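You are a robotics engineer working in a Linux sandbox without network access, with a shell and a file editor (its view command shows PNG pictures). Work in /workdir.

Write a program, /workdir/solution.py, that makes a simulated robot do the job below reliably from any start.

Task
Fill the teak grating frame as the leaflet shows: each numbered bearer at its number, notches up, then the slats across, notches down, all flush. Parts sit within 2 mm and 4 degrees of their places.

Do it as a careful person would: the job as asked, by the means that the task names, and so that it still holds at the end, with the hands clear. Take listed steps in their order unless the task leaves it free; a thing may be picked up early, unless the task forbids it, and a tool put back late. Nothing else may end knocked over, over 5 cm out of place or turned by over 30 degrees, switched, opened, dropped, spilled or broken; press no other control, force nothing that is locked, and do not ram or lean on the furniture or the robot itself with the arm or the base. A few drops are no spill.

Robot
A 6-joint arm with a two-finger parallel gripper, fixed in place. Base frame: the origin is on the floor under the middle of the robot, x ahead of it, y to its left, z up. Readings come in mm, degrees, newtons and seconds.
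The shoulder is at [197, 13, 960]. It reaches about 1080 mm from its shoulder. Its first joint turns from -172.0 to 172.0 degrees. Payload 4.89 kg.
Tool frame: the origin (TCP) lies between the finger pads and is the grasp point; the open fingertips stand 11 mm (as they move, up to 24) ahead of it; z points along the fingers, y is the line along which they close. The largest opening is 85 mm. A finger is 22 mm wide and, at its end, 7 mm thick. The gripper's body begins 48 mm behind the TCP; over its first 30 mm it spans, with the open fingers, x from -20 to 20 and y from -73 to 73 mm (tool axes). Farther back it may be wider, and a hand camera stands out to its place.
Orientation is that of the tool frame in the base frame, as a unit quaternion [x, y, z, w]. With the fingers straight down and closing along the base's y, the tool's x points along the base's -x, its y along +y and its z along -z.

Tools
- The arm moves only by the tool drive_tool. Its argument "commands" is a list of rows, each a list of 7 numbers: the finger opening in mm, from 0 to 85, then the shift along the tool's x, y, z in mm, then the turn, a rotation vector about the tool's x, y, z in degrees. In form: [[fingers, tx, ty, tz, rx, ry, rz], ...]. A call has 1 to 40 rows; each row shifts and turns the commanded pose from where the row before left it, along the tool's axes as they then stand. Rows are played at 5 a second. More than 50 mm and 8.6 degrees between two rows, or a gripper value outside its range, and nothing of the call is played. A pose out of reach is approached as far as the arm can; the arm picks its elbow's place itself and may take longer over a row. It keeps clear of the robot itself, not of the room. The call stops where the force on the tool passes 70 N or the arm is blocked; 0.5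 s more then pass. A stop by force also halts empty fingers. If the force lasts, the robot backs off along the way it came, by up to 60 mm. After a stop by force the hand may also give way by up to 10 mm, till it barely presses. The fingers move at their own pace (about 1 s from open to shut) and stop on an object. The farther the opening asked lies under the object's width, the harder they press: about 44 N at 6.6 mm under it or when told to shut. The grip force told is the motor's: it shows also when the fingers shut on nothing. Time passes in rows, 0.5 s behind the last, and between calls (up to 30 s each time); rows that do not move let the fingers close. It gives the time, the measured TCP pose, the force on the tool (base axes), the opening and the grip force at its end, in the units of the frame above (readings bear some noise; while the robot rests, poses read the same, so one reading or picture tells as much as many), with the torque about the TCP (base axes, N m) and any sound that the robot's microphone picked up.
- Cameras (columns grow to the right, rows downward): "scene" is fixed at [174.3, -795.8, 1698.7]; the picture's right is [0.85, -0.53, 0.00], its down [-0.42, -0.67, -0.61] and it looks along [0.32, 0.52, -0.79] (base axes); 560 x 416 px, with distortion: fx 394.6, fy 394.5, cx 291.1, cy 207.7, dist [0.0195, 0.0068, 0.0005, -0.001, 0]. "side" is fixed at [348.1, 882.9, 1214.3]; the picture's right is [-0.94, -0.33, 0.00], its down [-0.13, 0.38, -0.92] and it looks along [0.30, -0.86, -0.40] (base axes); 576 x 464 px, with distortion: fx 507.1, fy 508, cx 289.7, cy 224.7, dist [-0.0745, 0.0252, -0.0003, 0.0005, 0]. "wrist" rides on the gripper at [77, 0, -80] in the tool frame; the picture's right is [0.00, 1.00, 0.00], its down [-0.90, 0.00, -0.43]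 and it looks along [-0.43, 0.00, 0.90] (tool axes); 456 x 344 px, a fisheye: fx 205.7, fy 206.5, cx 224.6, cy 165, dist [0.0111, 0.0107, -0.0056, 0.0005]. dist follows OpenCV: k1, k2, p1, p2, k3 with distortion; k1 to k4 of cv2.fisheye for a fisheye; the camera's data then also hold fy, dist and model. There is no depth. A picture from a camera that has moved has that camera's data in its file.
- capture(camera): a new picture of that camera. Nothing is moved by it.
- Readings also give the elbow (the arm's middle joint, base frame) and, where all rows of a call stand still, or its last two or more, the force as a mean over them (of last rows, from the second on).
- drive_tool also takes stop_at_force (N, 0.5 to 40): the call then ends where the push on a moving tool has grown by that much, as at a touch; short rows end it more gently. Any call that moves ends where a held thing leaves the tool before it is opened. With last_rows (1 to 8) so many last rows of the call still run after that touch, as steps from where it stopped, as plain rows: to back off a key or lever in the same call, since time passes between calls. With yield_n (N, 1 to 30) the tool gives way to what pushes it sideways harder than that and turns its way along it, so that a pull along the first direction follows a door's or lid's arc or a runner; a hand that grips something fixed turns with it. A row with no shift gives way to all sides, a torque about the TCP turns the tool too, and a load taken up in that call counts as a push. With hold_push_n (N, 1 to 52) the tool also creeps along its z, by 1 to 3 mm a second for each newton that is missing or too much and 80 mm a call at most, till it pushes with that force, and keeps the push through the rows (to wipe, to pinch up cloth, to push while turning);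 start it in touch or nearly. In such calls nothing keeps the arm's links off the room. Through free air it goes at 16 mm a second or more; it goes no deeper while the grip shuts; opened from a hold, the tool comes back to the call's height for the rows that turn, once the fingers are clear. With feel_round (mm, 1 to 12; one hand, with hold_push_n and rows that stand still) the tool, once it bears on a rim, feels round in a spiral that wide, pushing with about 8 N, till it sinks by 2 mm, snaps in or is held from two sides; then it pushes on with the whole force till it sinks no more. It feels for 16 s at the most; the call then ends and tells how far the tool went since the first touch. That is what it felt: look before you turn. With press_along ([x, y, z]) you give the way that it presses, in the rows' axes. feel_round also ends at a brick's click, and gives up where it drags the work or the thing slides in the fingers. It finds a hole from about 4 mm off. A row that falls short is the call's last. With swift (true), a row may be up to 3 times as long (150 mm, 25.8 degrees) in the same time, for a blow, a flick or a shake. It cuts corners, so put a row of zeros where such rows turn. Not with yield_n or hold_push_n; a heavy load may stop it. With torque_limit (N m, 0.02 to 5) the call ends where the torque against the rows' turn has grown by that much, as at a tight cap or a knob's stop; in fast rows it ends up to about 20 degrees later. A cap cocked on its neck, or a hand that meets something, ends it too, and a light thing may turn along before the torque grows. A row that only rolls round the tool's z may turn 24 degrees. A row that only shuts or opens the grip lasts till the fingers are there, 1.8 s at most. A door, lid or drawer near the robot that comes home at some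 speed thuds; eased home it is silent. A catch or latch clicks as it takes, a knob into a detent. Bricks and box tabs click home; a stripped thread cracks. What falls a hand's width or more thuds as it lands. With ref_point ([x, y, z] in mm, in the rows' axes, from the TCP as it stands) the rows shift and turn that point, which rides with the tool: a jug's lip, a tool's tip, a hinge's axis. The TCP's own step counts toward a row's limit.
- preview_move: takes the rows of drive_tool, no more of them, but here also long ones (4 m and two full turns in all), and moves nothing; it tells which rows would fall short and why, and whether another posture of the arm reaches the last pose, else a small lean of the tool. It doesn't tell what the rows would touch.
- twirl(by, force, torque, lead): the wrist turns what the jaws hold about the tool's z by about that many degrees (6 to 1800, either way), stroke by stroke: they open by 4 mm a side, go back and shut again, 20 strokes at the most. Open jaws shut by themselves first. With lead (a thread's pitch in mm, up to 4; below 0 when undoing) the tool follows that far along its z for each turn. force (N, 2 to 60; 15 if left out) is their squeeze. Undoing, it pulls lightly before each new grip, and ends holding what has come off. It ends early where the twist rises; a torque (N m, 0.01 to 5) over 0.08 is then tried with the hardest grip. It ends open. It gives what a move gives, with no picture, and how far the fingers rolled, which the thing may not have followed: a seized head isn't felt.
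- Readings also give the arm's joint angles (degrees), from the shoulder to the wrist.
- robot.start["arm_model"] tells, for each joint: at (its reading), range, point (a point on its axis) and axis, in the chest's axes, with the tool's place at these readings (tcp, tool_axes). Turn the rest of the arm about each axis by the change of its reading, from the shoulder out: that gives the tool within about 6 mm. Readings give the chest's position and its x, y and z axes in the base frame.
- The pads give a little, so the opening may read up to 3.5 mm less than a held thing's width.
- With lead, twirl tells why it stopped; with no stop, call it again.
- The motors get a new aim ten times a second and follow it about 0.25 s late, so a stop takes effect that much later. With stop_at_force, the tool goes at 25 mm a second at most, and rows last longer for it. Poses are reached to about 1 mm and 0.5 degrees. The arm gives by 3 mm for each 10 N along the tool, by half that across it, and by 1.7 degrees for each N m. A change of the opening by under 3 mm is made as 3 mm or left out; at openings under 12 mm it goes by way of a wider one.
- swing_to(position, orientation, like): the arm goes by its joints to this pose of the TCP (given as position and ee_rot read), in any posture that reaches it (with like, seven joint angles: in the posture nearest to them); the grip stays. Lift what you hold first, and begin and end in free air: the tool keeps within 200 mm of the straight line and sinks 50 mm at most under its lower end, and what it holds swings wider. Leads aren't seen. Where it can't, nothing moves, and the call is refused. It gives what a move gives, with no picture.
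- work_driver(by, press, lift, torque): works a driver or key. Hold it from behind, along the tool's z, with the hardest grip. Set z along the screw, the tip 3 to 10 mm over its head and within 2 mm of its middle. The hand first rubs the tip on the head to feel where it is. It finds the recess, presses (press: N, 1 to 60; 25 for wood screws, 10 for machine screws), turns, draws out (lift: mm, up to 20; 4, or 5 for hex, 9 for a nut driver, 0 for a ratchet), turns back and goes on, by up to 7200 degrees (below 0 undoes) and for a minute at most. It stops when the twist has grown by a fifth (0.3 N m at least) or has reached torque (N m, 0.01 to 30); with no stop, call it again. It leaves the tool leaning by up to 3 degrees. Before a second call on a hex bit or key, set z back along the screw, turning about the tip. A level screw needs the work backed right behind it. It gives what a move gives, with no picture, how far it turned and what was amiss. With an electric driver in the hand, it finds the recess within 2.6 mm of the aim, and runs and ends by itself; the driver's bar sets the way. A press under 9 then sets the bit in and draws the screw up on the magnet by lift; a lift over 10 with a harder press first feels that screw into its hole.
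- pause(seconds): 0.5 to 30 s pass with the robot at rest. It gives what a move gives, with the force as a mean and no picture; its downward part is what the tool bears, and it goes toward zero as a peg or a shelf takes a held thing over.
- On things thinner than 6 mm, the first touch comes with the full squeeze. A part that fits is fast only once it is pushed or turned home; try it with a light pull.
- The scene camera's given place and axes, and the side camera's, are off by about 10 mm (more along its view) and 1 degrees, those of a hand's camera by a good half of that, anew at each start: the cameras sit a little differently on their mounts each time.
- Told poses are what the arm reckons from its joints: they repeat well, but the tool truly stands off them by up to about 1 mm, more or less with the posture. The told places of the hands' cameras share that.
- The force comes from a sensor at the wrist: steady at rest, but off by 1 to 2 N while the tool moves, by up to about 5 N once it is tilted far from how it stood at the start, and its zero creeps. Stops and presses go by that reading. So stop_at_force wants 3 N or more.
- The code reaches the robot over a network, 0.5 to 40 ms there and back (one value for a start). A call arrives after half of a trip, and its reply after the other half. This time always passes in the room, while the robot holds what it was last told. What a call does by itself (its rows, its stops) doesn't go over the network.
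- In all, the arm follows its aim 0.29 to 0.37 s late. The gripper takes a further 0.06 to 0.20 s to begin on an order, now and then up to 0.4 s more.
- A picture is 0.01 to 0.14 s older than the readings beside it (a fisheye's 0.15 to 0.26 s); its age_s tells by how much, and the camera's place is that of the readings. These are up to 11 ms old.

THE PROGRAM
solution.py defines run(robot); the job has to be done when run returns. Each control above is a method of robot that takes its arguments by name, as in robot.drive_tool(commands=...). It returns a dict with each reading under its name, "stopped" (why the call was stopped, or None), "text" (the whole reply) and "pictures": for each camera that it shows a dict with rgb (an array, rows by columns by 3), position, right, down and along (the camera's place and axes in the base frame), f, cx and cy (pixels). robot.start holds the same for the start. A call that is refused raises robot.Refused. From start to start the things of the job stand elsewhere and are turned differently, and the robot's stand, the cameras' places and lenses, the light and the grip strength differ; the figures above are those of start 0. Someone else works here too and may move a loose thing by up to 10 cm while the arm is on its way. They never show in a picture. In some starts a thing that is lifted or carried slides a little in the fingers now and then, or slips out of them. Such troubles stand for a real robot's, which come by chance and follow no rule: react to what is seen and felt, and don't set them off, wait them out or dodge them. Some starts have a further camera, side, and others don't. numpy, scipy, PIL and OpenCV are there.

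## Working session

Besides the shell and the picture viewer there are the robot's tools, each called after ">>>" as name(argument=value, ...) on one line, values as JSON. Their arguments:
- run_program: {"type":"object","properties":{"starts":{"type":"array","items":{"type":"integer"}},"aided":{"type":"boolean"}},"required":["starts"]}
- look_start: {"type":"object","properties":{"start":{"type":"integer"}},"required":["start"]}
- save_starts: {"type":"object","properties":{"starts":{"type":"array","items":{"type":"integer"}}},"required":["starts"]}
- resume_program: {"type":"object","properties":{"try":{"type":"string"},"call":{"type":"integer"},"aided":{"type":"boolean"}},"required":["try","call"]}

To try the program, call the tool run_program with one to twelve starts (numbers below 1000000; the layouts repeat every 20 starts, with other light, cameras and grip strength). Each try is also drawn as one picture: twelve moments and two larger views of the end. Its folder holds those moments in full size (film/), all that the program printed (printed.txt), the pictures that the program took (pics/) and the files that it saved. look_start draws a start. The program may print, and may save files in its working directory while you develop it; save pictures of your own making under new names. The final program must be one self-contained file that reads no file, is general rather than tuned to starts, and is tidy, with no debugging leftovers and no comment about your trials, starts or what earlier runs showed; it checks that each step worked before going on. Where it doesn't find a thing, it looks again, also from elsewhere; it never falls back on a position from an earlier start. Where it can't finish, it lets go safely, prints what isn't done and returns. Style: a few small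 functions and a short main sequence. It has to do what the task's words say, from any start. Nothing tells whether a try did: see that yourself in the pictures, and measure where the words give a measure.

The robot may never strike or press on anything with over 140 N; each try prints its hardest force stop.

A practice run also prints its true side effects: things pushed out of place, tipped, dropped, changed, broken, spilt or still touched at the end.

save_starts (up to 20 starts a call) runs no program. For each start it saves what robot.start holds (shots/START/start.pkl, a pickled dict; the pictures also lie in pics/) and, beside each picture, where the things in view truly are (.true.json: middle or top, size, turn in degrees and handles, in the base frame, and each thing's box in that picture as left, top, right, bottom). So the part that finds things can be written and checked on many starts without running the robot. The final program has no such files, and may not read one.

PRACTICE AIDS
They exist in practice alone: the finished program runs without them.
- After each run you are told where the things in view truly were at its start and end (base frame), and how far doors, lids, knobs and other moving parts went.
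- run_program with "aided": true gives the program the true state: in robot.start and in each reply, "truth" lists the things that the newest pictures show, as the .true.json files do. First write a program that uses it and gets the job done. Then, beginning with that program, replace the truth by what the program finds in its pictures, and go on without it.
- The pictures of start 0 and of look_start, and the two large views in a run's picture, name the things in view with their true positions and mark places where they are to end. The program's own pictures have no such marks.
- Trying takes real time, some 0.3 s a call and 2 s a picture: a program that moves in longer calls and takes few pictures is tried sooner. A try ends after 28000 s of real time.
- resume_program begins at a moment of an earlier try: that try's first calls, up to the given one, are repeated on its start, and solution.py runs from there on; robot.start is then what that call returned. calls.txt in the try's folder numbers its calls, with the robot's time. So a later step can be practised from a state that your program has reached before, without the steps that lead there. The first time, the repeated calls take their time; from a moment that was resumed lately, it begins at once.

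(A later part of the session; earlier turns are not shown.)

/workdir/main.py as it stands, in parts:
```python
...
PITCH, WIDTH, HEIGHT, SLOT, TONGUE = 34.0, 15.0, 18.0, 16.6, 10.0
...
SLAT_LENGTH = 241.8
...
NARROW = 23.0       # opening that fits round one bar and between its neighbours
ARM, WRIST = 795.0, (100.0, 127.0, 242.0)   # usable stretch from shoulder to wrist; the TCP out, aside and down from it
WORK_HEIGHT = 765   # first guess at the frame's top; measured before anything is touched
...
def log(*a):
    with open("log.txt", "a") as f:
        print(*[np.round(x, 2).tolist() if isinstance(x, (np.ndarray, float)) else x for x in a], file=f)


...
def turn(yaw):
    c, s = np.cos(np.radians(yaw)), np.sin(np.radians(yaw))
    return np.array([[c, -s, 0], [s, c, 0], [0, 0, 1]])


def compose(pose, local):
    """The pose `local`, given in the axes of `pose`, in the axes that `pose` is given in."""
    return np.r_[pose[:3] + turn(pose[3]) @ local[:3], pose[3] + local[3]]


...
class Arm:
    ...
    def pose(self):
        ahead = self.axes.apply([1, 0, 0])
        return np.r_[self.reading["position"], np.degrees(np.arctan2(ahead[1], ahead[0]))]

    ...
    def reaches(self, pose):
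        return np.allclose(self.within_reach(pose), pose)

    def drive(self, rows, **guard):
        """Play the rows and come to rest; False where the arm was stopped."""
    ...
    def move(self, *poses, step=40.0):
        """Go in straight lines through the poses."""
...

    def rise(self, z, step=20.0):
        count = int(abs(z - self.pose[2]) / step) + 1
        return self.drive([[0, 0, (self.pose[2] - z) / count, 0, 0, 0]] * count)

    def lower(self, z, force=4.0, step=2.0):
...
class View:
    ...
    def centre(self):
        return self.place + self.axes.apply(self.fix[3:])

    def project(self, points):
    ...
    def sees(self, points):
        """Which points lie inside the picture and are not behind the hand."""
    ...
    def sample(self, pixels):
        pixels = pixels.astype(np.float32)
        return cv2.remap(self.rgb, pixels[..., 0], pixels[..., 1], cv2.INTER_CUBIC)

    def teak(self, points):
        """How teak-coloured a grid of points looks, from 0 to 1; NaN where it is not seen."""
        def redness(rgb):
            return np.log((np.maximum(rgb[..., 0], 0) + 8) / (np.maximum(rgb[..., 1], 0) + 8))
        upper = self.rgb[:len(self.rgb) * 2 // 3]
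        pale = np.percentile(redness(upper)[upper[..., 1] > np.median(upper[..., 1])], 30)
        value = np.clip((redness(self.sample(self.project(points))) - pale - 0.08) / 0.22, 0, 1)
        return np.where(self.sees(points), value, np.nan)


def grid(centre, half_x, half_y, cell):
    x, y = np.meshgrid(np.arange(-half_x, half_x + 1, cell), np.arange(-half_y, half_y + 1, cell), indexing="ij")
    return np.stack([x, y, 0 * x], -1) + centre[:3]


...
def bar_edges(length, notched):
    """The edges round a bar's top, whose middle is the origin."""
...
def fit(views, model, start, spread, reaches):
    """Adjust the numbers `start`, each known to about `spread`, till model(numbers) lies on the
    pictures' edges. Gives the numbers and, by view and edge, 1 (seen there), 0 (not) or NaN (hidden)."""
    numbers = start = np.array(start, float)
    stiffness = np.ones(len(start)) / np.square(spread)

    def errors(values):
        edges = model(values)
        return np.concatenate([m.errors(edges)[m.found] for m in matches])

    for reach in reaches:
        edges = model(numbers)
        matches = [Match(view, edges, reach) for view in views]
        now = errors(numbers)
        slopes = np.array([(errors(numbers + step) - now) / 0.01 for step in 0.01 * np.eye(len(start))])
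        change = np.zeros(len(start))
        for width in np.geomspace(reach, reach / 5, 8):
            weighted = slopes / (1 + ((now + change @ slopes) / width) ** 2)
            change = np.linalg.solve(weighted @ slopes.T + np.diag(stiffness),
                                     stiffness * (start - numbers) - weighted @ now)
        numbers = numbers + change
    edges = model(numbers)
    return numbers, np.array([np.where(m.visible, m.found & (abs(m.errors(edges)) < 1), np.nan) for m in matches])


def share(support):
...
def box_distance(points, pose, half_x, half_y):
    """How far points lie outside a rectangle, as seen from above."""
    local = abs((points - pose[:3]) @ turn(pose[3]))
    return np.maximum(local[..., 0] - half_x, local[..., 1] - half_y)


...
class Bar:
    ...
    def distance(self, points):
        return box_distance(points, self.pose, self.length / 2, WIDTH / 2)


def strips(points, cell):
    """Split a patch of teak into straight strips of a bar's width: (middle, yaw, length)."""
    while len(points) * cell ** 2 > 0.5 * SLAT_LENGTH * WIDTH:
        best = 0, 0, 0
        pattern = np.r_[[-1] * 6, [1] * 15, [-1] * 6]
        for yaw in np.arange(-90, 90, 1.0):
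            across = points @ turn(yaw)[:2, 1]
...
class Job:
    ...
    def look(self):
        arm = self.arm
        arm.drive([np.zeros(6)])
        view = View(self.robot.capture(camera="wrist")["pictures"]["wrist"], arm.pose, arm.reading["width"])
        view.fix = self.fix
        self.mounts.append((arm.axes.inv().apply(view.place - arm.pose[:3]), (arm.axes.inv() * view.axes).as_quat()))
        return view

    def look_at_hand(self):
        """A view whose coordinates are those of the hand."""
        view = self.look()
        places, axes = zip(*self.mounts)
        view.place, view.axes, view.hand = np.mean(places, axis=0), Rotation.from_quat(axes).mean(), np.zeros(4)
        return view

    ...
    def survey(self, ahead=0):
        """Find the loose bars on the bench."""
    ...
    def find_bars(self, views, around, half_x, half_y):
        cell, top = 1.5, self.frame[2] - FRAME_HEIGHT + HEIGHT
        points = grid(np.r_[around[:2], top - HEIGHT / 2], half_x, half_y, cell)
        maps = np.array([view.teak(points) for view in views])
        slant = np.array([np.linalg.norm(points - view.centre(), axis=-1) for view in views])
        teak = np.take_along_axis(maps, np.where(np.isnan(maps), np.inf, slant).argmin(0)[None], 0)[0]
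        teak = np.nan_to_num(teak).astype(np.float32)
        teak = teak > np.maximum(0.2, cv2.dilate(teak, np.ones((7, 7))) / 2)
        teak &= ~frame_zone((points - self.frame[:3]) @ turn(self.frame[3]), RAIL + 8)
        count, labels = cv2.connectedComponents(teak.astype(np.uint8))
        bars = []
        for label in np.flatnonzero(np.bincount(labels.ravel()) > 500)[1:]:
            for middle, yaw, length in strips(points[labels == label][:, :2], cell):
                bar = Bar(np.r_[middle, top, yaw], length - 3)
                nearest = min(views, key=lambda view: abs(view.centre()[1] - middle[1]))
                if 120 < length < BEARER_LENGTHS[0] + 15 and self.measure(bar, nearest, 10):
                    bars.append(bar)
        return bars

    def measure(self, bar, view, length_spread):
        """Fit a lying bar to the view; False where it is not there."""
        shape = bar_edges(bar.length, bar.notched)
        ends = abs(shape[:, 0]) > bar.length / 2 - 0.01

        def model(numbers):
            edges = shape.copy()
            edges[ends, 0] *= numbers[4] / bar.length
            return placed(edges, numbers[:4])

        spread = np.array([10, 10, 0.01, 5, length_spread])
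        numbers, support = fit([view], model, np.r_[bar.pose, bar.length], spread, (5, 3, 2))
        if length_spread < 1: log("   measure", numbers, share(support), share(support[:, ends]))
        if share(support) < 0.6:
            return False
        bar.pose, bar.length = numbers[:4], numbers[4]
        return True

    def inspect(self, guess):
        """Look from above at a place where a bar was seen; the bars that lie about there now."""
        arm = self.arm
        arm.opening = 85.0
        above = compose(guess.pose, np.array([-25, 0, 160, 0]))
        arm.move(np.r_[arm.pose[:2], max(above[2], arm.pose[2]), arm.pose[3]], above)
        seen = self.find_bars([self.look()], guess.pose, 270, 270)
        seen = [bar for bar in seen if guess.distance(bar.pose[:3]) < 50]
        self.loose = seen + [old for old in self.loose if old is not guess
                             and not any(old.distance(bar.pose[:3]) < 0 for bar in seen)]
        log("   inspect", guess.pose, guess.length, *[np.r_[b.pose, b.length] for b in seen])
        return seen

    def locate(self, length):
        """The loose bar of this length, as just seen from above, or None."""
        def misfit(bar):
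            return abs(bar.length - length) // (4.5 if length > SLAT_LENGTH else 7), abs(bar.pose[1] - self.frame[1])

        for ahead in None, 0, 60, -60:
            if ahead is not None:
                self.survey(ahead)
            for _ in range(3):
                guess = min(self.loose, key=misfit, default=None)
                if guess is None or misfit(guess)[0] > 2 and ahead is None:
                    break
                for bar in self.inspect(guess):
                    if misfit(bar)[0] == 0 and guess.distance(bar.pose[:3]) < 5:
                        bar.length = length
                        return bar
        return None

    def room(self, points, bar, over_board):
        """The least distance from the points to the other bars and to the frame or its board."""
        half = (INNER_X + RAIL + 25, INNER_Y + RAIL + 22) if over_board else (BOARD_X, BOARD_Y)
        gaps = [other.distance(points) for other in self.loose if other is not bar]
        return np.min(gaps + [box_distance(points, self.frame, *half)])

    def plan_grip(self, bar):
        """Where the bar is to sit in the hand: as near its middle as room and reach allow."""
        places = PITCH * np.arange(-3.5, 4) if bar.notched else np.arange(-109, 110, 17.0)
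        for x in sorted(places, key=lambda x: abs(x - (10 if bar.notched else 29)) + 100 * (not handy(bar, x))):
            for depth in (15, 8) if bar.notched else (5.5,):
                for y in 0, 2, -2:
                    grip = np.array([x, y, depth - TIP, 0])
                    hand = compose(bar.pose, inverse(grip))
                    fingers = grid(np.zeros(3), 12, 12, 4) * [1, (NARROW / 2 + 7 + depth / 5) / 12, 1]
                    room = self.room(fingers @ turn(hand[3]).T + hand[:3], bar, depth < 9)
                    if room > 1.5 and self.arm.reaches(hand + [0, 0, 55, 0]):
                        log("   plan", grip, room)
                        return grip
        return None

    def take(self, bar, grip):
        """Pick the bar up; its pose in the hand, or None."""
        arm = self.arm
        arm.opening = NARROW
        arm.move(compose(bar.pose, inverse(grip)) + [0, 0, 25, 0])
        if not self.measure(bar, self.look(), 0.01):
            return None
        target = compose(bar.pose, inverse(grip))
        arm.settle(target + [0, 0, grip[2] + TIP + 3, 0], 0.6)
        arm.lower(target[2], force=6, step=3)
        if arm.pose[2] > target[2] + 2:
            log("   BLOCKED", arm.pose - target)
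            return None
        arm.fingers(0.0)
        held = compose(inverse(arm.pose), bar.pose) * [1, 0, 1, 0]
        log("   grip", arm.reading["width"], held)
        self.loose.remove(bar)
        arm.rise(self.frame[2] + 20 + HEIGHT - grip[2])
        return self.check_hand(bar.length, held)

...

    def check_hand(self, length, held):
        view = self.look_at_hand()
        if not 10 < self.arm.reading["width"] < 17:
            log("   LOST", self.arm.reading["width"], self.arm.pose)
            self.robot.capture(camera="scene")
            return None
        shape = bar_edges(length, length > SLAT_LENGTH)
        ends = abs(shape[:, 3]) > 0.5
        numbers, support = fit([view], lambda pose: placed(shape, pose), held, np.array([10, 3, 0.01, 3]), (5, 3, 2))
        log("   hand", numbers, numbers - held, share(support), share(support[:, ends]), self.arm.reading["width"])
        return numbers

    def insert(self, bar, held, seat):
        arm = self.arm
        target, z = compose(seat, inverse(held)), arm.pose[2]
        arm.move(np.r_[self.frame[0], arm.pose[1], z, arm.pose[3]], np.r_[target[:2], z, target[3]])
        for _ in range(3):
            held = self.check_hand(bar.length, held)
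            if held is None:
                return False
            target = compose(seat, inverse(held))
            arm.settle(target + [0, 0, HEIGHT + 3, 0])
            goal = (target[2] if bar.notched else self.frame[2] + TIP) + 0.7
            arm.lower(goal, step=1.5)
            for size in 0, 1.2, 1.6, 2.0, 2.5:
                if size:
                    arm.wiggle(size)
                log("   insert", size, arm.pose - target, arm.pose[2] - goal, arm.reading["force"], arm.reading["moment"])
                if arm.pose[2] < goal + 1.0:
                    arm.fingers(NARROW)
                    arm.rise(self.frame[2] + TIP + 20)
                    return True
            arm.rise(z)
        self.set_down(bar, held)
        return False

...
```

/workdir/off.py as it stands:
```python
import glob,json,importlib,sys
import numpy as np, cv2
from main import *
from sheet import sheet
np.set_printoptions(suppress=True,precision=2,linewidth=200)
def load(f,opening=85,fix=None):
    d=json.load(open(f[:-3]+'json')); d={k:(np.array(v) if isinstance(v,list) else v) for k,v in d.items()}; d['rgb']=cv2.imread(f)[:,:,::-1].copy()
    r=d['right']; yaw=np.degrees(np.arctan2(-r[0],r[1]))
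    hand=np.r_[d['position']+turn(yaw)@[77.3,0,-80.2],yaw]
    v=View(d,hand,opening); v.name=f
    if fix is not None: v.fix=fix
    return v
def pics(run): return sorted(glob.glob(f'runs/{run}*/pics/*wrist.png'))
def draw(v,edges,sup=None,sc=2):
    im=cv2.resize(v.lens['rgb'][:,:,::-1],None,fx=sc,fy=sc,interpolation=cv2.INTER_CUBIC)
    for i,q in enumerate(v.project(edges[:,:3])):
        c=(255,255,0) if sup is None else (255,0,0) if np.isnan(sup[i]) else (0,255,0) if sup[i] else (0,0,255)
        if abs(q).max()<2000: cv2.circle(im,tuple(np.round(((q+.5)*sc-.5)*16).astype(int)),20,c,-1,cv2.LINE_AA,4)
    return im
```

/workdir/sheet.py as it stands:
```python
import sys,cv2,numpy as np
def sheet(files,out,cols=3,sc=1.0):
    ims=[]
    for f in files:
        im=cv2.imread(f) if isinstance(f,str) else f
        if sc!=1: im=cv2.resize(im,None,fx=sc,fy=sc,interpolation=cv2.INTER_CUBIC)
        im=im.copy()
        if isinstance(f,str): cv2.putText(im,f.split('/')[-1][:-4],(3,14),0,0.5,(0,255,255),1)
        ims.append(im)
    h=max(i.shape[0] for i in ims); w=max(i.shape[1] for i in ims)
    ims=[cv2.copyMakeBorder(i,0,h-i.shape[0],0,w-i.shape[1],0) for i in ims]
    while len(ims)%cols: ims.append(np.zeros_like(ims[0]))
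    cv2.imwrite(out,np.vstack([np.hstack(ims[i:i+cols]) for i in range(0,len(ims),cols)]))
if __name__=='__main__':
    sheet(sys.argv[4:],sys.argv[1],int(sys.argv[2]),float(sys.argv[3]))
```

View /workdir/v/a.png

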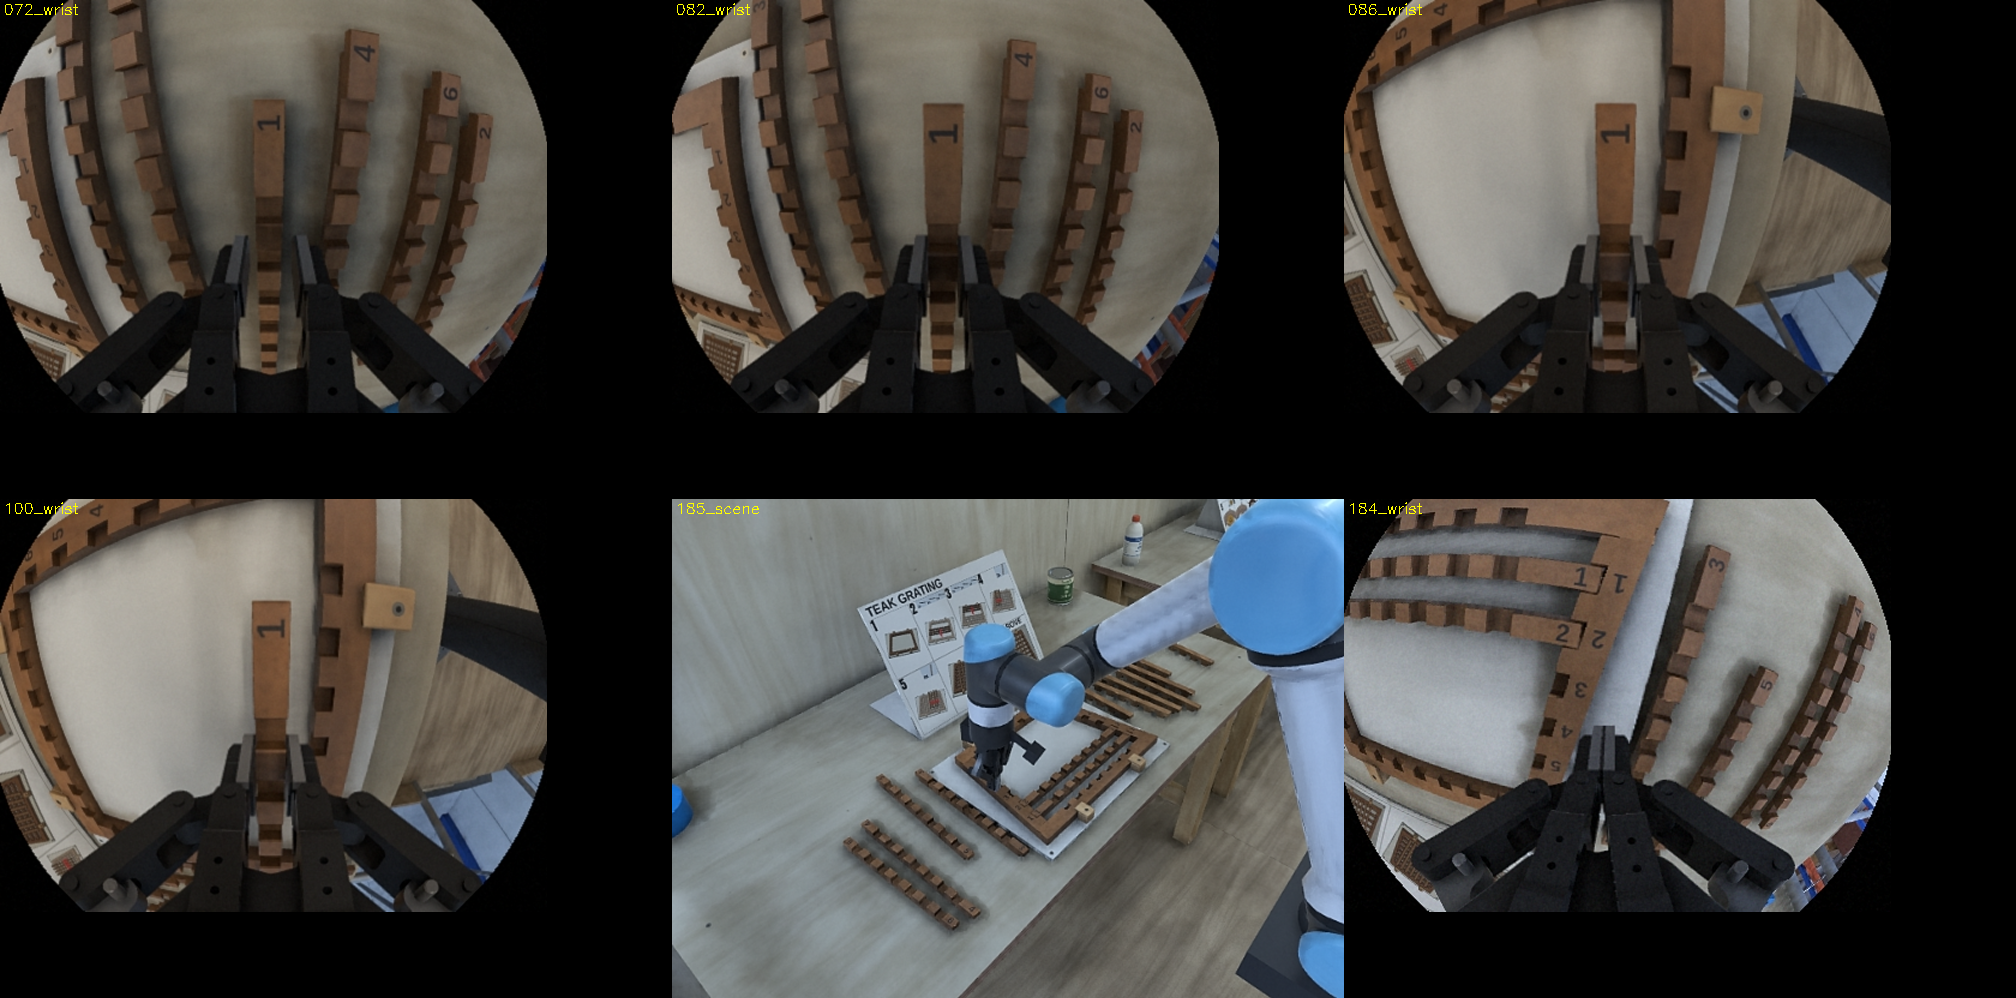

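```bash
cd /workdir && grep "   hand\|^bearer\|^slat\|grip" runs/014_start5/log.txt | awk '/^bearer|^slat/{printf "\n%s%s:",$1,$2} /grip/{printf " g%s",$3} /hand/{printf " h%s(%s,%s)",$2,$10,$11}'; echo; cat > t.py <<'E'
from off import *
import re
run='014_start5'
calls=[l.split() for l in open(f'runs/{run}/calls.txt')]
P=sorted(glob.glob(f'runs/{run}/pics/*wrist.png'))
ims=[]
for p in P:
    d=json.load(open(p[:-3]+'json'))
    if 895<d['position'][2]<905 or 885<d['position'][2]<899:
        im=cv2.imread(p)[0:260,190:270]; im=cv2.resize(im,None,fx=1.6,fy=1.6,interpolation=cv2.INTER_CUBIC); cv2.putText(im,p[-13:-10],(2,14),0,.5,(0,255,255)); ims.append(im)
sheet(ims,'v/a.png',14)
E
python3 t.py
```

```text
bearer1: g[17.07, h[15.94,(0.68,0.26) h[16.0,(0.76,0.48)
bearer2: g[16.62, h[16.99,(0.84,0.7) h[16.87,(0.84,0.65)
bearer3: g[17.33, h[17.57,(0.82,0.78) g[16.96, h[18.01,(0.82,0.7) h[17.54,(0.85,0.78)
bearer4: g[17.23, h[18.04,(0.8,0.57) h[17.47,(0.82,0.7)
bearer5: g[17.18, h[17.94,(0.8,0.61) h[17.68,(0.87,0.74)
bearer6: g[17.04, h[16.8,(0.84,0.65) h[17.13,(0.82,0.65)
slat1: g[26.67, h[26.48,(0.6,0.29) h[26.48,(0.59,0.29)
slat2: g[26.8, h[25.97,(0.6,0.26) h[26.15,(0.59,0.24)
slat3: g[27.3, h[27.48,(0.59,0.26) h[28.01,(0.56,0.25)
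slat4: g[26.85, h[26.94,(0.65,0.37) h[27.32,(0.66,0.38)
slat5: g[26.26, h[26.5,(0.65,0.35) h[26.48,(0.66,0.38)
slat6: g[26.57, h[26.54,(0.59,0.24) h[26.59,(0.66,0.38)
slat7: g[26.57, h[26.92,(0.62,0.29) h[27.16,(0.62,0.35)
```

View /workdir/v/a.png

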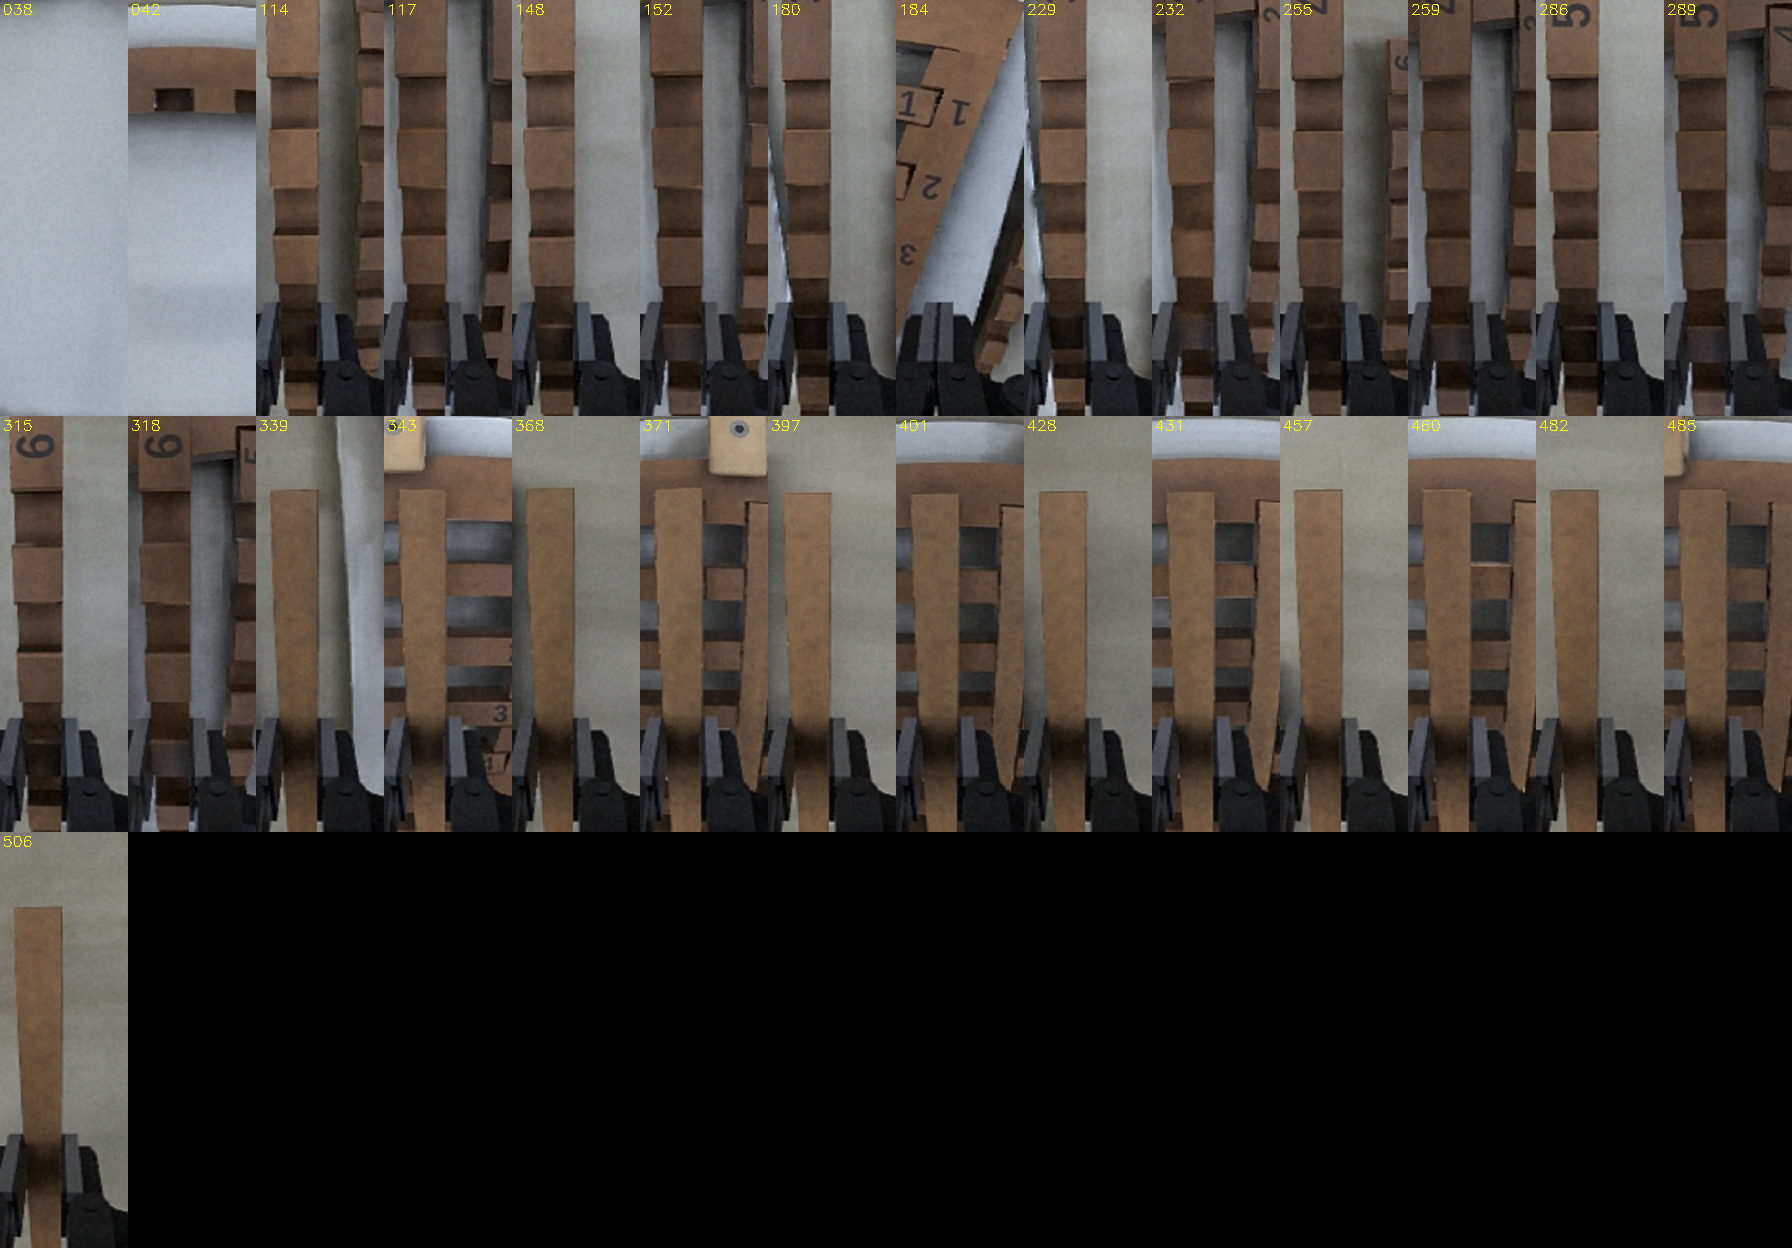

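```bash
cd /workdir && python3 - <<'E'
s=open('main.py').read()
s=s.replace("ARM, WRIST = 795.0","ARM, WRIST = 805.0")
s=s.replace('''        view.fix = self.fix
''','''        view.fix = self.fix
        log("view", len(self.mounts) + 1, arm.pose, arm.reading["width"])
''')
s=s.replace('''    def rise(self, z, step=20.0):
        count = int(abs(z - self.pose[2]) / step) + 1
        return self.drive([[0, 0, (self.pose[2] - z) / count, 0, 0, 0]] * count)
''','''    def rise(self, z):
        return self.move(np.r_[self.pose[:2], z, self.pose[3]], step=20)
''')
s=s.replace('''        return box_distance(points, self.pose, self.length / 2, WIDTH / 2)
''','''        return box_distance(points, self.pose, self.length / 2, WIDTH / 2)

    def shows_in(self, view):
        """Whether there is teak all along the bar, as far as the view shows it."""
        points = grid(np.zeros(3), self.length / 2 - 5, 5, 2) @ turn(self.pose[3]).T + self.pose[:3]
        pale = (view.teak(points) < 0.2).mean(axis=1) > 0.8
        log("   shows", pale.sum())
        return pale.sum() < 3
''')
s=s.replace('''        return np.where(self.sees(points), value, np.nan)''','''        return np.where(self.sees(points) & (rgb.max(axis=-1) > 40), value, np.nan)''')
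s=s.replace('''        value = np.clip((redness(self.sample(self.project(points))) - pale - 0.08) / 0.22, 0, 1)''','''        rgb = self.sample(self.project(points))
        value = np.clip((redness(rgb) - pale - 0.08) / 0.22, 0, 1)''')
# ends of strips on the top plane
s=s.replace('''                bar = Bar(np.r_[middle, top, yaw], length - 3)
                nearest = min(views, key=lambda view: abs(view.centre()[1] - middle[1]))
''','''                nearest = min(views, key=lambda view: abs(view.centre()[1] - middle[1]))
                # The strip lies at half height, but it is the top that shows at its ends.
                eye, along = nearest.centre(), turn(yaw)[:2, 0]
                shrink = HEIGHT / 2 / (eye[2] - points[0, 0, 2])
                middle = middle + shrink * ((eye[:2] - middle) @ along) * along
                bar = Bar(np.r_[middle, top, yaw], length * (1 - shrink))
''')
a=s.index('    def inspect(self, guess):'); b=s.index('    def room(self')
s=s[:a]+'''    def inspect(self, guess):
        """Look from above at a place where a bar was seen; the bar that lies there now, or None."""
        arm = self.arm
        arm.opening = 85.0
        above = compose(guess.pose, np.array([-10, 0, 170, 0]))
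        arm.move(np.r_[arm.pose[:2], max(above[2], arm.pose[2]), arm.pose[3]], above)
        view = self.look()
        kept = [bar for bar in self.loose if bar is not guess and bar.shows_in(view)]
        seen = [bar for bar in self.find_bars([view], guess.pose, 270, 270)
                if all(old.distance(bar.pose[:3]) > 0 for old in kept)]
        log("   inspect", guess.pose, guess.length, len(self.loose) - len(kept), *[np.r_[b.pose, b.length] for b in seen])
        self.loose = kept + seen
        return next((bar for bar in seen if np.linalg.norm((bar.pose - guess.pose)[:2]) < 15), None)

    def locate(self, length):
        """The loose bar of this length, as just seen from above, or None."""
        def misfit(bar):
            return abs(bar.length - length) // (4.5 if length > SLAT_LENGTH else 7), abs(bar.pose[1] - self.frame[1])

        for ahead in None, 0, 60, -60:
            if ahead is not None:
                self.survey(ahead)
            tried = []
            for _ in range(4):
                guess = min((bar for bar in self.loose if bar not in tried), key=misfit, default=None)
                if guess is None or ahead is None and misfit(guess)[0] > 0:
                    break
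                bar = self.inspect(guess)
                if bar and misfit(bar)[0] == 0:
                    bar.length = length
                    return bar
                tried.append(bar)
        return None

'''+s[b:]
s=s.replace('''        places = PITCH * np.arange(-3.5, 4) if bar.notched else np.arange(-109, 110, 17.0)
''','''        places = [*PITCH * np.arange(-3.5, 4)] if bar.notched else [*np.arange(-109, 110, 17.0)]
        places += [bar.length / 2 - 12, 12 - bar.length / 2]
''')
s=s.replace("self.arm.reaches(hand + [0, 0, 55, 0]):","self.arm.reaches(hand + [0, 0, 25, 0]):")
s=s.replace('''        if not self.measure(bar, self.look(), 0.01):
            return None
''','''        view = self.look()
        if not (self.measure(bar, view, 0.01) and bar.shows_in(view)):
            return None
''')
s=s.replace("return self.check_hand(bar.length, held)","return self.check_hand(bar, held)").replace("held = self.check_hand(bar.length, held)","held = self.check_hand(bar, held)")
s=s.replace("def check_hand(self, length, held):","def check_hand(self, bar, held):").replace("shape = bar_edges(length, length > SLAT_LENGTH)","shape = bar_edges(bar.length, bar.notched)")
s=s.replace('''        return numbers

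    def insert''','''        Bar(numbers, bar.length).shows_in(view)
        return numbers

    def insert''')
open('main.py','w').write(s)
E
cp main.py solution.py; python3 -c "import main"
```

```text
(no output)
```

>>> run_program(starts=[14,10,12,13,15,16,17,18])

```text
start 14: the program ran to its end; ended at 754 s after 522 calls; force stops 0; side effects: none; picture: runs/015_start14/film.png
truly, at the start (base frame, mm): grating bearer middle [758.0, 433.0, 749.0], turned -1.0 degrees; grating bearer middle [780.0, 595.0, 749.0], turned -10.0 degrees; grating bearer middle [739.0, 327.0, 749.0], turned -3.0 degrees; grating bearer middle [830.0, 470.0, 749.0], turned 1.0 degrees; grating bearer middle [709.0, 377.0, 749.0], turned -5.0 degrees; grating bearer middle [744.0, 528.0, 749.0], turned 4.0 degrees; grating slat middle [804.0, -131.0, 749.0], turned -9.0 degrees; grating slat middle [758.0, -180.0, 749.0], turned 0.0 degrees; grating slat middle [751.0, -226.0, 749.0], turned 0.0 degrees; grating slat middle [821.0, -269.0, 749.0], turned 180.0 degrees; grating slat middle [767.0, -327.0, 749.0], turned 2.0 degrees; grating slat middle [938.0, -404.0, 749.0], turned 179.0 degrees; grating slat middle [698.0, -497.0, 749.0], turned -180.0 degrees
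truly, at the end (base frame, mm): grating bearer middle [667.0, 100.0, 758.0], turned 90.0 degrees; grating bearer middle [701.0, 100.0, 758.0], turned 90.0 degrees; grating bearer middle [735.0, 100.0, 758.0], turned 90.0 degrees; grating bearer middle [769.0, 100.0, 758.0], turned 90.0 degrees; grating bearer middle [803.0, 100.0, 758.0], turned 90.0 degrees; grating bearer middle [837.0, 100.0, 758.0], turned 90.0 degrees; grating slat middle [752.0, 202.0, 758.0], turned 0.0 degrees; grating slat middle [752.0, 168.0, 758.0], turned 0.0 degrees; grating slat middle [752.0, 134.0, 758.0], turned 0.0 degrees; grating slat middle [752.0, 100.0, 758.0], turned 180.0 degrees; grating slat middle [752.0, 66.0, 758.0], turned 0.0 degrees; grating slat middle [752.0, 32.0, 758.0], turned 180.0 degrees; grating slat middle [752.0, -2.0, 758.0], turned -180.0 degrees; leaflet middle [1083.0, 154.0, 873.0], turned -108.0 degrees

start 10: the program ran to its end; ended at 700 s after 450 calls; force stops 0; side effects: none; picture: runs/015_start10/film.png
truly, at the start (base frame, mm): grating bearer middle [660.0, 333.0, 749.0], turned -1.0 degrees; grating bearer middle [769.0, 487.0, 749.0], turned -9.0 degrees; grating bearer middle [688.0, 239.0, 749.0], turned 4.0 degrees; grating bearer middle [648.0, 369.0, 749.0], turned -1.0 degrees; grating bearer middle [692.0, 288.0, 749.0], turned -1.0 degrees; grating bearer middle [592.0, 423.0, 749.0], turned -1.0 degrees; grating slat middle [697.0, -237.0, 749.0], turned -3.0 degrees; grating slat middle [723.0, -285.0, 749.0], turned 1.0 degrees; grating slat middle [657.0, -320.0, 749.0], turned 0.0 degrees; grating slat middle [676.0, -363.0, 749.0], turned 2.0 degrees; grating slat middle [658.0, -400.0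, 749.0], turned 0.0 degrees; grating slat middle [646.0, -477.0, 749.0], turned 6.0 degrees; grating slat middle [647.0, -575.0, 749.0], turned 160.0 degrees
truly, at the end (base frame, mm): grating bearer middle [567.0, 0.0, 758.0], turned 90.0 degrees; grating bearer middle [601.0, 0.0, 758.0], turned 90.0 degrees; grating bearer middle [635.0, -1.0, 758.0], turned 90.0 degrees; grating bearer middle [669.0, 0.0, 758.0], turned 90.0 degrees; grating bearer middle [703.0, 0.0, 758.0], turned 90.0 degrees; grating bearer middle [737.0, 0.0, 758.0], turned 90.0 degrees; grating slat middle [652.0, 101.0, 758.0], turned 0.0 degrees; grating slat middle [652.0, 67.0, 758.0], turned 0.0 degrees; grating slat middle [652.0, 33.0, 758.0], turned 0.0 degrees; grating slat middle [652.0, -1.0, 758.0], turned 0.0 degrees; grating slat middle [652.0, -35.0, 758.0], turned 0.0 degrees; grating slat middle [652.0, -69.0, 758.0], turned 0.0 degrees; grating slat middle [652.0, -103.0, 758.0], turned 180.0 degrees; leaflet middle [1053.0, -63.0, 873.0], turned -88.0 degrees

start 12: the program ran to its end; ended at 460 s after 332 calls; force stops 0; side effects: none; picture: runs/015_start12/film.png
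truly, at the start (base frame, mm): grating bearer middle [601.0, 271.0, 749.0], turned -1.0 degrees; grating bearer middle [684.0, 478.0, 749.0], turned -165.0 degrees; grating bearer middle [598.0, 185.0, 749.0], turned 7.0 degrees; grating bearer middle [593.0, 316.0, 749.0], turned -4.0 degrees; grating bearer middle [602.0, 233.0, 749.0], turned 0.0 degrees; grating bearer middle [592.0, 375.0, 749.0], turned 0.0 degrees; grating slat middle [565.0, -282.0, 749.0], turned -7.0 degrees; grating slat middle [610.0, -338.0, 749.0], turned 0.0 degrees; grating slat middle [599.0, -373.0, 749.0], turned -1.0 degrees; grating slat middle [608.0, -408.0, 749.0], turned -1.0 degrees; grating slat middle [608.0, -450.0, 749.0], turned 0.0 degrees; grating slat middle [661.0, -499.0, 749.0], turned 8.0 degrees; grating slat middle [596.0, -597.0, 749.0], turned -11.0 degrees
truly, at the end (base frame, mm): grating bearer middle [517.0, -50.0, 758.0], turned 90.0 degrees; grating bearer middle [551.0, -50.0, 758.0], turned -90.0 degrees; grating bearer middle [585.0, -50.0, 758.0], turned 90.0 degrees; grating bearer middle [619.0, -50.0, 758.0], turned 90.0 degrees; grating bearer middle [653.0, -50.0, 758.0], turned 90.0 degrees; grating bearer middle [687.0, -50.0, 758.0], turned 90.0 degrees; grating slat middle [602.0, 52.0, 758.0], turned 0.0 degrees; grating slat middle [602.0, 18.0, 758.0], turned 0.0 degrees; grating slat middle [628.0, -353.0, 747.0], turned -2.0 degrees; grating slat middle [602.0, -16.0, 758.0], turned 0.0 degrees; grating slat middle [608.0, -450.0, 749.0], turned 0.0 degrees; grating slat middle [661.0, -499.0, 749.0], turned 8.0 degrees; grating slat middle [596.0, -597.0, 749.0], turned -11.0 degrees; leaflet middle [934.0, -162.0, 873.0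], turned -78.0 degrees
Not done: slat 4 is not in

start 13: the program ran to its end; ended at 588 s after 404 calls; force stops 0; side effects: none; picture: runs/015_start13/film.png
truly, at the start (base frame, mm): grating bearer middle [652.0, 276.0, 749.0], turned 0.0 degrees; grating bearer middle [691.0, 428.0, 749.0], turned 7.0 degrees; grating bearer middle [712.0, 203.0, 749.0], turned 0.0 degrees; grating bearer middle [655.0, 317.0, 749.0], turned -2.0 degrees; grating bearer middle [604.0, 241.0, 749.0], turned -1.0 degrees; grating bearer middle [671.0, 359.0, 749.0], turned -2.0 degrees; grating slat middle [660.0, -300.0, 749.0], turned 0.0 degrees; grating slat middle [658.0, -330.0, 749.0], turned 0.0 degrees; grating slat middle [669.0, -375.0, 749.0], turned -1.0 degrees; grating slat middle [652.0, -414.0, 749.0], turned 0.0 degrees; grating slat middle [658.0, -450.0, 749.0], turned 0.0 degrees; grating slat middle [704.0, -514.0, 749.0], turned 1.0 degrees; grating slat middle [736.0, -589.0, 749.0], turned -178.0 degrees
truly, at the end (base frame, mm): grating bearer middle [567.0, -50.0, 758.0], turned 90.0 degrees; grating bearer middle [601.0, -50.0, 758.0], turned 90.0 degrees; grating bearer middle [635.0, -50.0, 758.0], turned 90.0 degrees; grating bearer middle [669.0, -50.0, 758.0], turned 90.0 degrees; grating bearer middle [703.0, -50.0, 758.0], turned 90.0 degrees; grating bearer middle [737.0, -50.0, 758.0], turned 90.0 degrees; grating slat middle [652.0, 52.0, 758.0], turned 0.0 degrees; grating slat middle [652.0, 18.0, 758.0], turned 0.0 degrees; grating slat middle [652.0, -16.0, 758.0], turned 0.0 degrees; grating slat middle [652.0, -50.0, 758.0], turned 0.0 degrees; grating slat middle [652.0, -84.0, 758.0], turned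 0.0 degrees; grating slat middle [652.0, -118.0, 758.0], turned 0.0 degrees; grating slat middle [652.0, -152.0, 758.0], turned -180.0 degrees; leaflet middle [1002.0, -39.0, 873.0], turned -82.0 degrees

start 15: the program ran to its end; ended at 641 s after 423 calls; force stops 0; side effects: none; picture: runs/015_start15/film.png
truly, at the start (base frame, mm): grating bearer middle [614.0, 321.0, 749.0], turned 2.0 degrees; grating bearer middle [640.0, 485.0, 749.0], turned -175.0 degrees; grating bearer middle [591.0, 236.0, 749.0], turned 1.0 degrees; grating bearer middle [634.0, 366.0, 749.0], turned 0.0 degrees; grating bearer middle [602.0, 283.0, 749.0], turned 0.0 degrees; grating bearer middle [615.0, 411.0, 749.0], turned -3.0 degrees; grating slat middle [610.0, -232.0, 749.0], turned 8.0 degrees; grating slat middle [654.0, -281.0, 749.0], turned 1.0 degrees; grating slat middle [616.0, -321.0, 749.0], turned 3.0 degrees; grating slat middle [592.0, -360.0, 749.0], turned 0.0 degrees; grating slat middle [609.0, -393.0, 749.0], turned 2.0 degrees; grating slat middle [613.0, -469.0, 749.0], turned 1.0 degrees; grating slat middle [641.0, -569.0, 749.0], turned -146.0 degrees
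truly, at the end (base frame, mm): grating bearer middle [517.0, 0.0, 758.0], turned 90.0 degrees; grating bearer middle [551.0, 0.0, 758.0], turned -90.0 degrees; grating bearer middle [585.0, 0.0, 758.0], turned 90.0 degrees; grating bearer middle [619.0, 0.0, 758.0], turned 90.0 degrees; grating bearer middle [653.0, 0.0, 758.0], turned 90.0 degrees; grating bearer middle [687.0, 0.0, 758.0], turned 90.0 degrees; grating slat middle [602.0, 102.0, 758.0], turned 0.0 degrees; grating slat middle [602.0, 68.0, 758.0], turned 0.0 degrees; grating slat middle [602.0, 34.0, 758.0], turned 0.0 degrees; grating slat middle [602.0, 0.0, 758.0], turned 0.0 degrees; grating slat middle [602.0, -34.0, 758.0], turned 0.0 degrees; grating slat middle [602.0, -68.0, 758.0], turned 0.0 degrees; grating slat middle [602.0, -102.0, 758.0], turned 180.0 degrees; leaflet middle [952.0, 59.0, 873.0], turned -74.0 degrees

start 16: the program ran to its end; ended at 603 s after 430 calls; force stops 0; side effects: none; picture: runs/015_start16/film.png
truly, at the start (base frame, mm): grating bearer middle [725.0, 417.0, 749.0], turned 0.0 degrees; grating bearer middle [801.0, 574.0, 749.0], turned 173.0 degrees; grating bearer middle [687.0, 340.0, 749.0], turned -1.0 degrees; grating bearer middle [702.0, 461.0, 749.0], turned 5.0 degrees; grating bearer middle [702.0, 383.0, 749.0], turned 0.0 degrees; grating bearer middle [719.0, 509.0, 749.0], turned 0.0 degrees; grating slat middle [695.0, -117.0, 749.0], turned 2.0 degrees; grating slat middle [680.0, -172.0, 749.0], turned 7.0 degrees; grating slat middle [767.0, -219.0, 749.0], turned 0.0 degrees; grating slat middle [644.0, -257.0, 749.0], turned 1.0 degrees; grating slat middle [679.0, -296.0, 749.0], turned -1.0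 degrees; grating slat middle [693.0, -341.0, 749.0], turned 2.0 degrees; grating slat middle [646.0, -454.0, 749.0], turned -174.0 degrees
truly, at the end (base frame, mm): grating bearer middle [617.0, 100.0, 758.0], turned 90.0 degrees; grating bearer middle [651.0, 100.0, 758.0], turned -90.0 degrees; grating bearer middle [685.0, 100.0, 758.0], turned 90.0 degrees; grating bearer middle [719.0, 100.0, 758.0], turned 90.0 degrees; grating bearer middle [753.0, 100.0, 758.0], turned 90.0 degrees; grating bearer middle [787.0, 100.0, 758.0], turned 90.0 degrees; grating slat middle [702.0, 202.0, 758.0], turned 0.0 degrees; grating slat middle [702.0, 168.0, 758.0], turned 0.0 degrees; grating slat middle [702.0, 134.0, 758.0], turned 0.0 degrees; grating slat middle [702.0, 100.0, 758.0], turned 0.0 degrees; grating slat middle [702.0, 32.0, 758.0], turned 0.0 degrees; grating slat middle [702.0, 66.0, 758.0], turned 0.0 degrees; grating slat middle [702.0, -2.0, 758.0], turned -180.0 degrees; leaflet middle [1064.0, -22.0, 873.0], turned -90.0 degrees

start 17: the program ran to its end; ended at 717 s after 469 calls; force stops 0; side effects: none; picture: runs/015_start17/film.png
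truly, at the start (base frame, mm): grating bearer middle [619.0, 279.0, 749.0], turned -1.0 degrees; grating bearer middle [641.0, 411.0, 749.0], turned -2.0 degrees; grating bearer middle [655.0, 186.0, 749.0], turned 1.0 degrees; grating bearer middle [647.0, 322.0, 749.0], turned -4.0 degrees; grating bearer middle [603.0, 234.0, 749.0], turned -1.0 degrees; grating bearer middle [645.0, 371.0, 749.0], turned -1.0 degrees; grating slat middle [687.0, -272.0, 749.0], turned -2.0 degrees; grating slat middle [616.0, -329.0, 749.0], turned -3.0 degrees; grating slat middle [647.0, -370.0, 749.0], turned 1.0 degrees; grating slat middle [655.0, -413.0, 749.0], turned 3.0 degrees; grating slat middle [658.0, -450.0, 749.0], turned 0.0 degrees; grating slat middle [655.0, -483.0, 749.0], turned -1.0 degrees; grating slat middle [621.0, -622.0, 749.0], turned 117.0 degrees; leaflet middle [971.0, 75.0, 873.0], turned -99.0 degrees
truly, at the end (base frame, mm): grating bearer middle [567.0, -50.0, 758.0], turned 90.0 degrees; grating bearer middle [601.0, -50.0, 758.0], turned 90.0 degrees; grating bearer middle [635.0, -50.0, 758.0], turned 90.0 degrees; grating bearer middle [669.0, -50.0, 758.0], turned 90.0 degrees; grating bearer middle [703.0, -50.0, 758.0], turned 90.0 degrees; grating bearer middle [737.0, -50.0, 758.0], turned 90.0 degrees; grating slat middle [652.0, 52.0, 758.0], turned 0.0 degrees; grating slat middle [652.0, 18.0, 758.0], turned 0.0 degrees; grating slat middle [652.0, -16.0, 758.0], turned 0.0 degrees; grating slat middle [652.0, -50.0, 758.0], turned 0.0 degrees; grating slat middle [652.0, -84.0, 758.0], turned 0.0 degrees; grating slat middle [652.0, -118.0, 758.0], turned 0.0 degrees; grating slat middle [652.0, -152.0, 758.0], turned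 -180.0 degrees; leaflet middle [971.0, 75.0, 873.0], turned -99.0 degrees

start 18: the program ran to its end; ended at 560 s after 401 calls; force stops 0; side effects: none; picture: runs/015_start18/film.png
truly, at the start (base frame, mm): grating bearer middle [720.0, 383.0, 749.0], turned 0.0 degrees; grating bearer middle [777.0, 549.0, 749.0], turned 10.0 degrees; grating bearer middle [668.0, 274.0, 749.0], turned 4.0 degrees; grating bearer middle [702.0, 419.0, 749.0], turned 0.0 degrees; grating bearer middle [696.0, 325.0, 749.0], turned 0.0 degrees; grating bearer middle [697.0, 481.0, 749.0], turned 1.0 degrees; grating slat middle [669.0, -186.0, 749.0], turned 2.0 degrees; grating slat middle [738.0, -234.0, 749.0], turned -179.0 degrees; grating slat middle [700.0, -270.0, 749.0], turned 0.0 degrees; grating slat middle [652.0, -310.0, 749.0], turned -2.0 degrees; grating slat middle [687.0, -349.0, 749.0], turned -3.0 degrees; grating slat middle [694.0, -398.0, 749.0], turned -1.0 degrees; grating slat middle [660.0, -450.0, 749.0], turned 2.0 degrees
truly, at the end (base frame, mm): grating bearer middle [617.0, 50.0, 758.0], turned 90.0 degrees; grating bearer middle [651.0, 50.0, 758.0], turned 90.0 degrees; grating bearer middle [685.0, 49.0, 758.0], turned 90.0 degrees; grating bearer middle [719.0, 50.0, 758.0], turned 90.0 degrees; grating bearer middle [753.0, 50.0, 758.0], turned 90.0 degrees; grating bearer middle [787.0, 50.0, 758.0], turned 90.0 degrees; grating slat middle [702.0, 152.0, 758.0], turned 0.0 degrees; grating slat middle [702.0, 118.0, 758.0], turned -180.0 degrees; grating slat middle [702.0, 84.0, 758.0], turned 0.0 degrees; grating slat middle [702.0, 50.0, 758.0], turned 0.0 degrees; grating slat middle [702.0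, 16.0, 758.0], turned 0.0 degrees; grating slat middle [702.0, -18.0, 758.0], turned 0.0 degrees; grating slat middle [702.0, -53.0, 758.0], turned 0.0 degrees; leaflet middle [1033.0, 60.0, 873.0], turned -78.0 degrees
```

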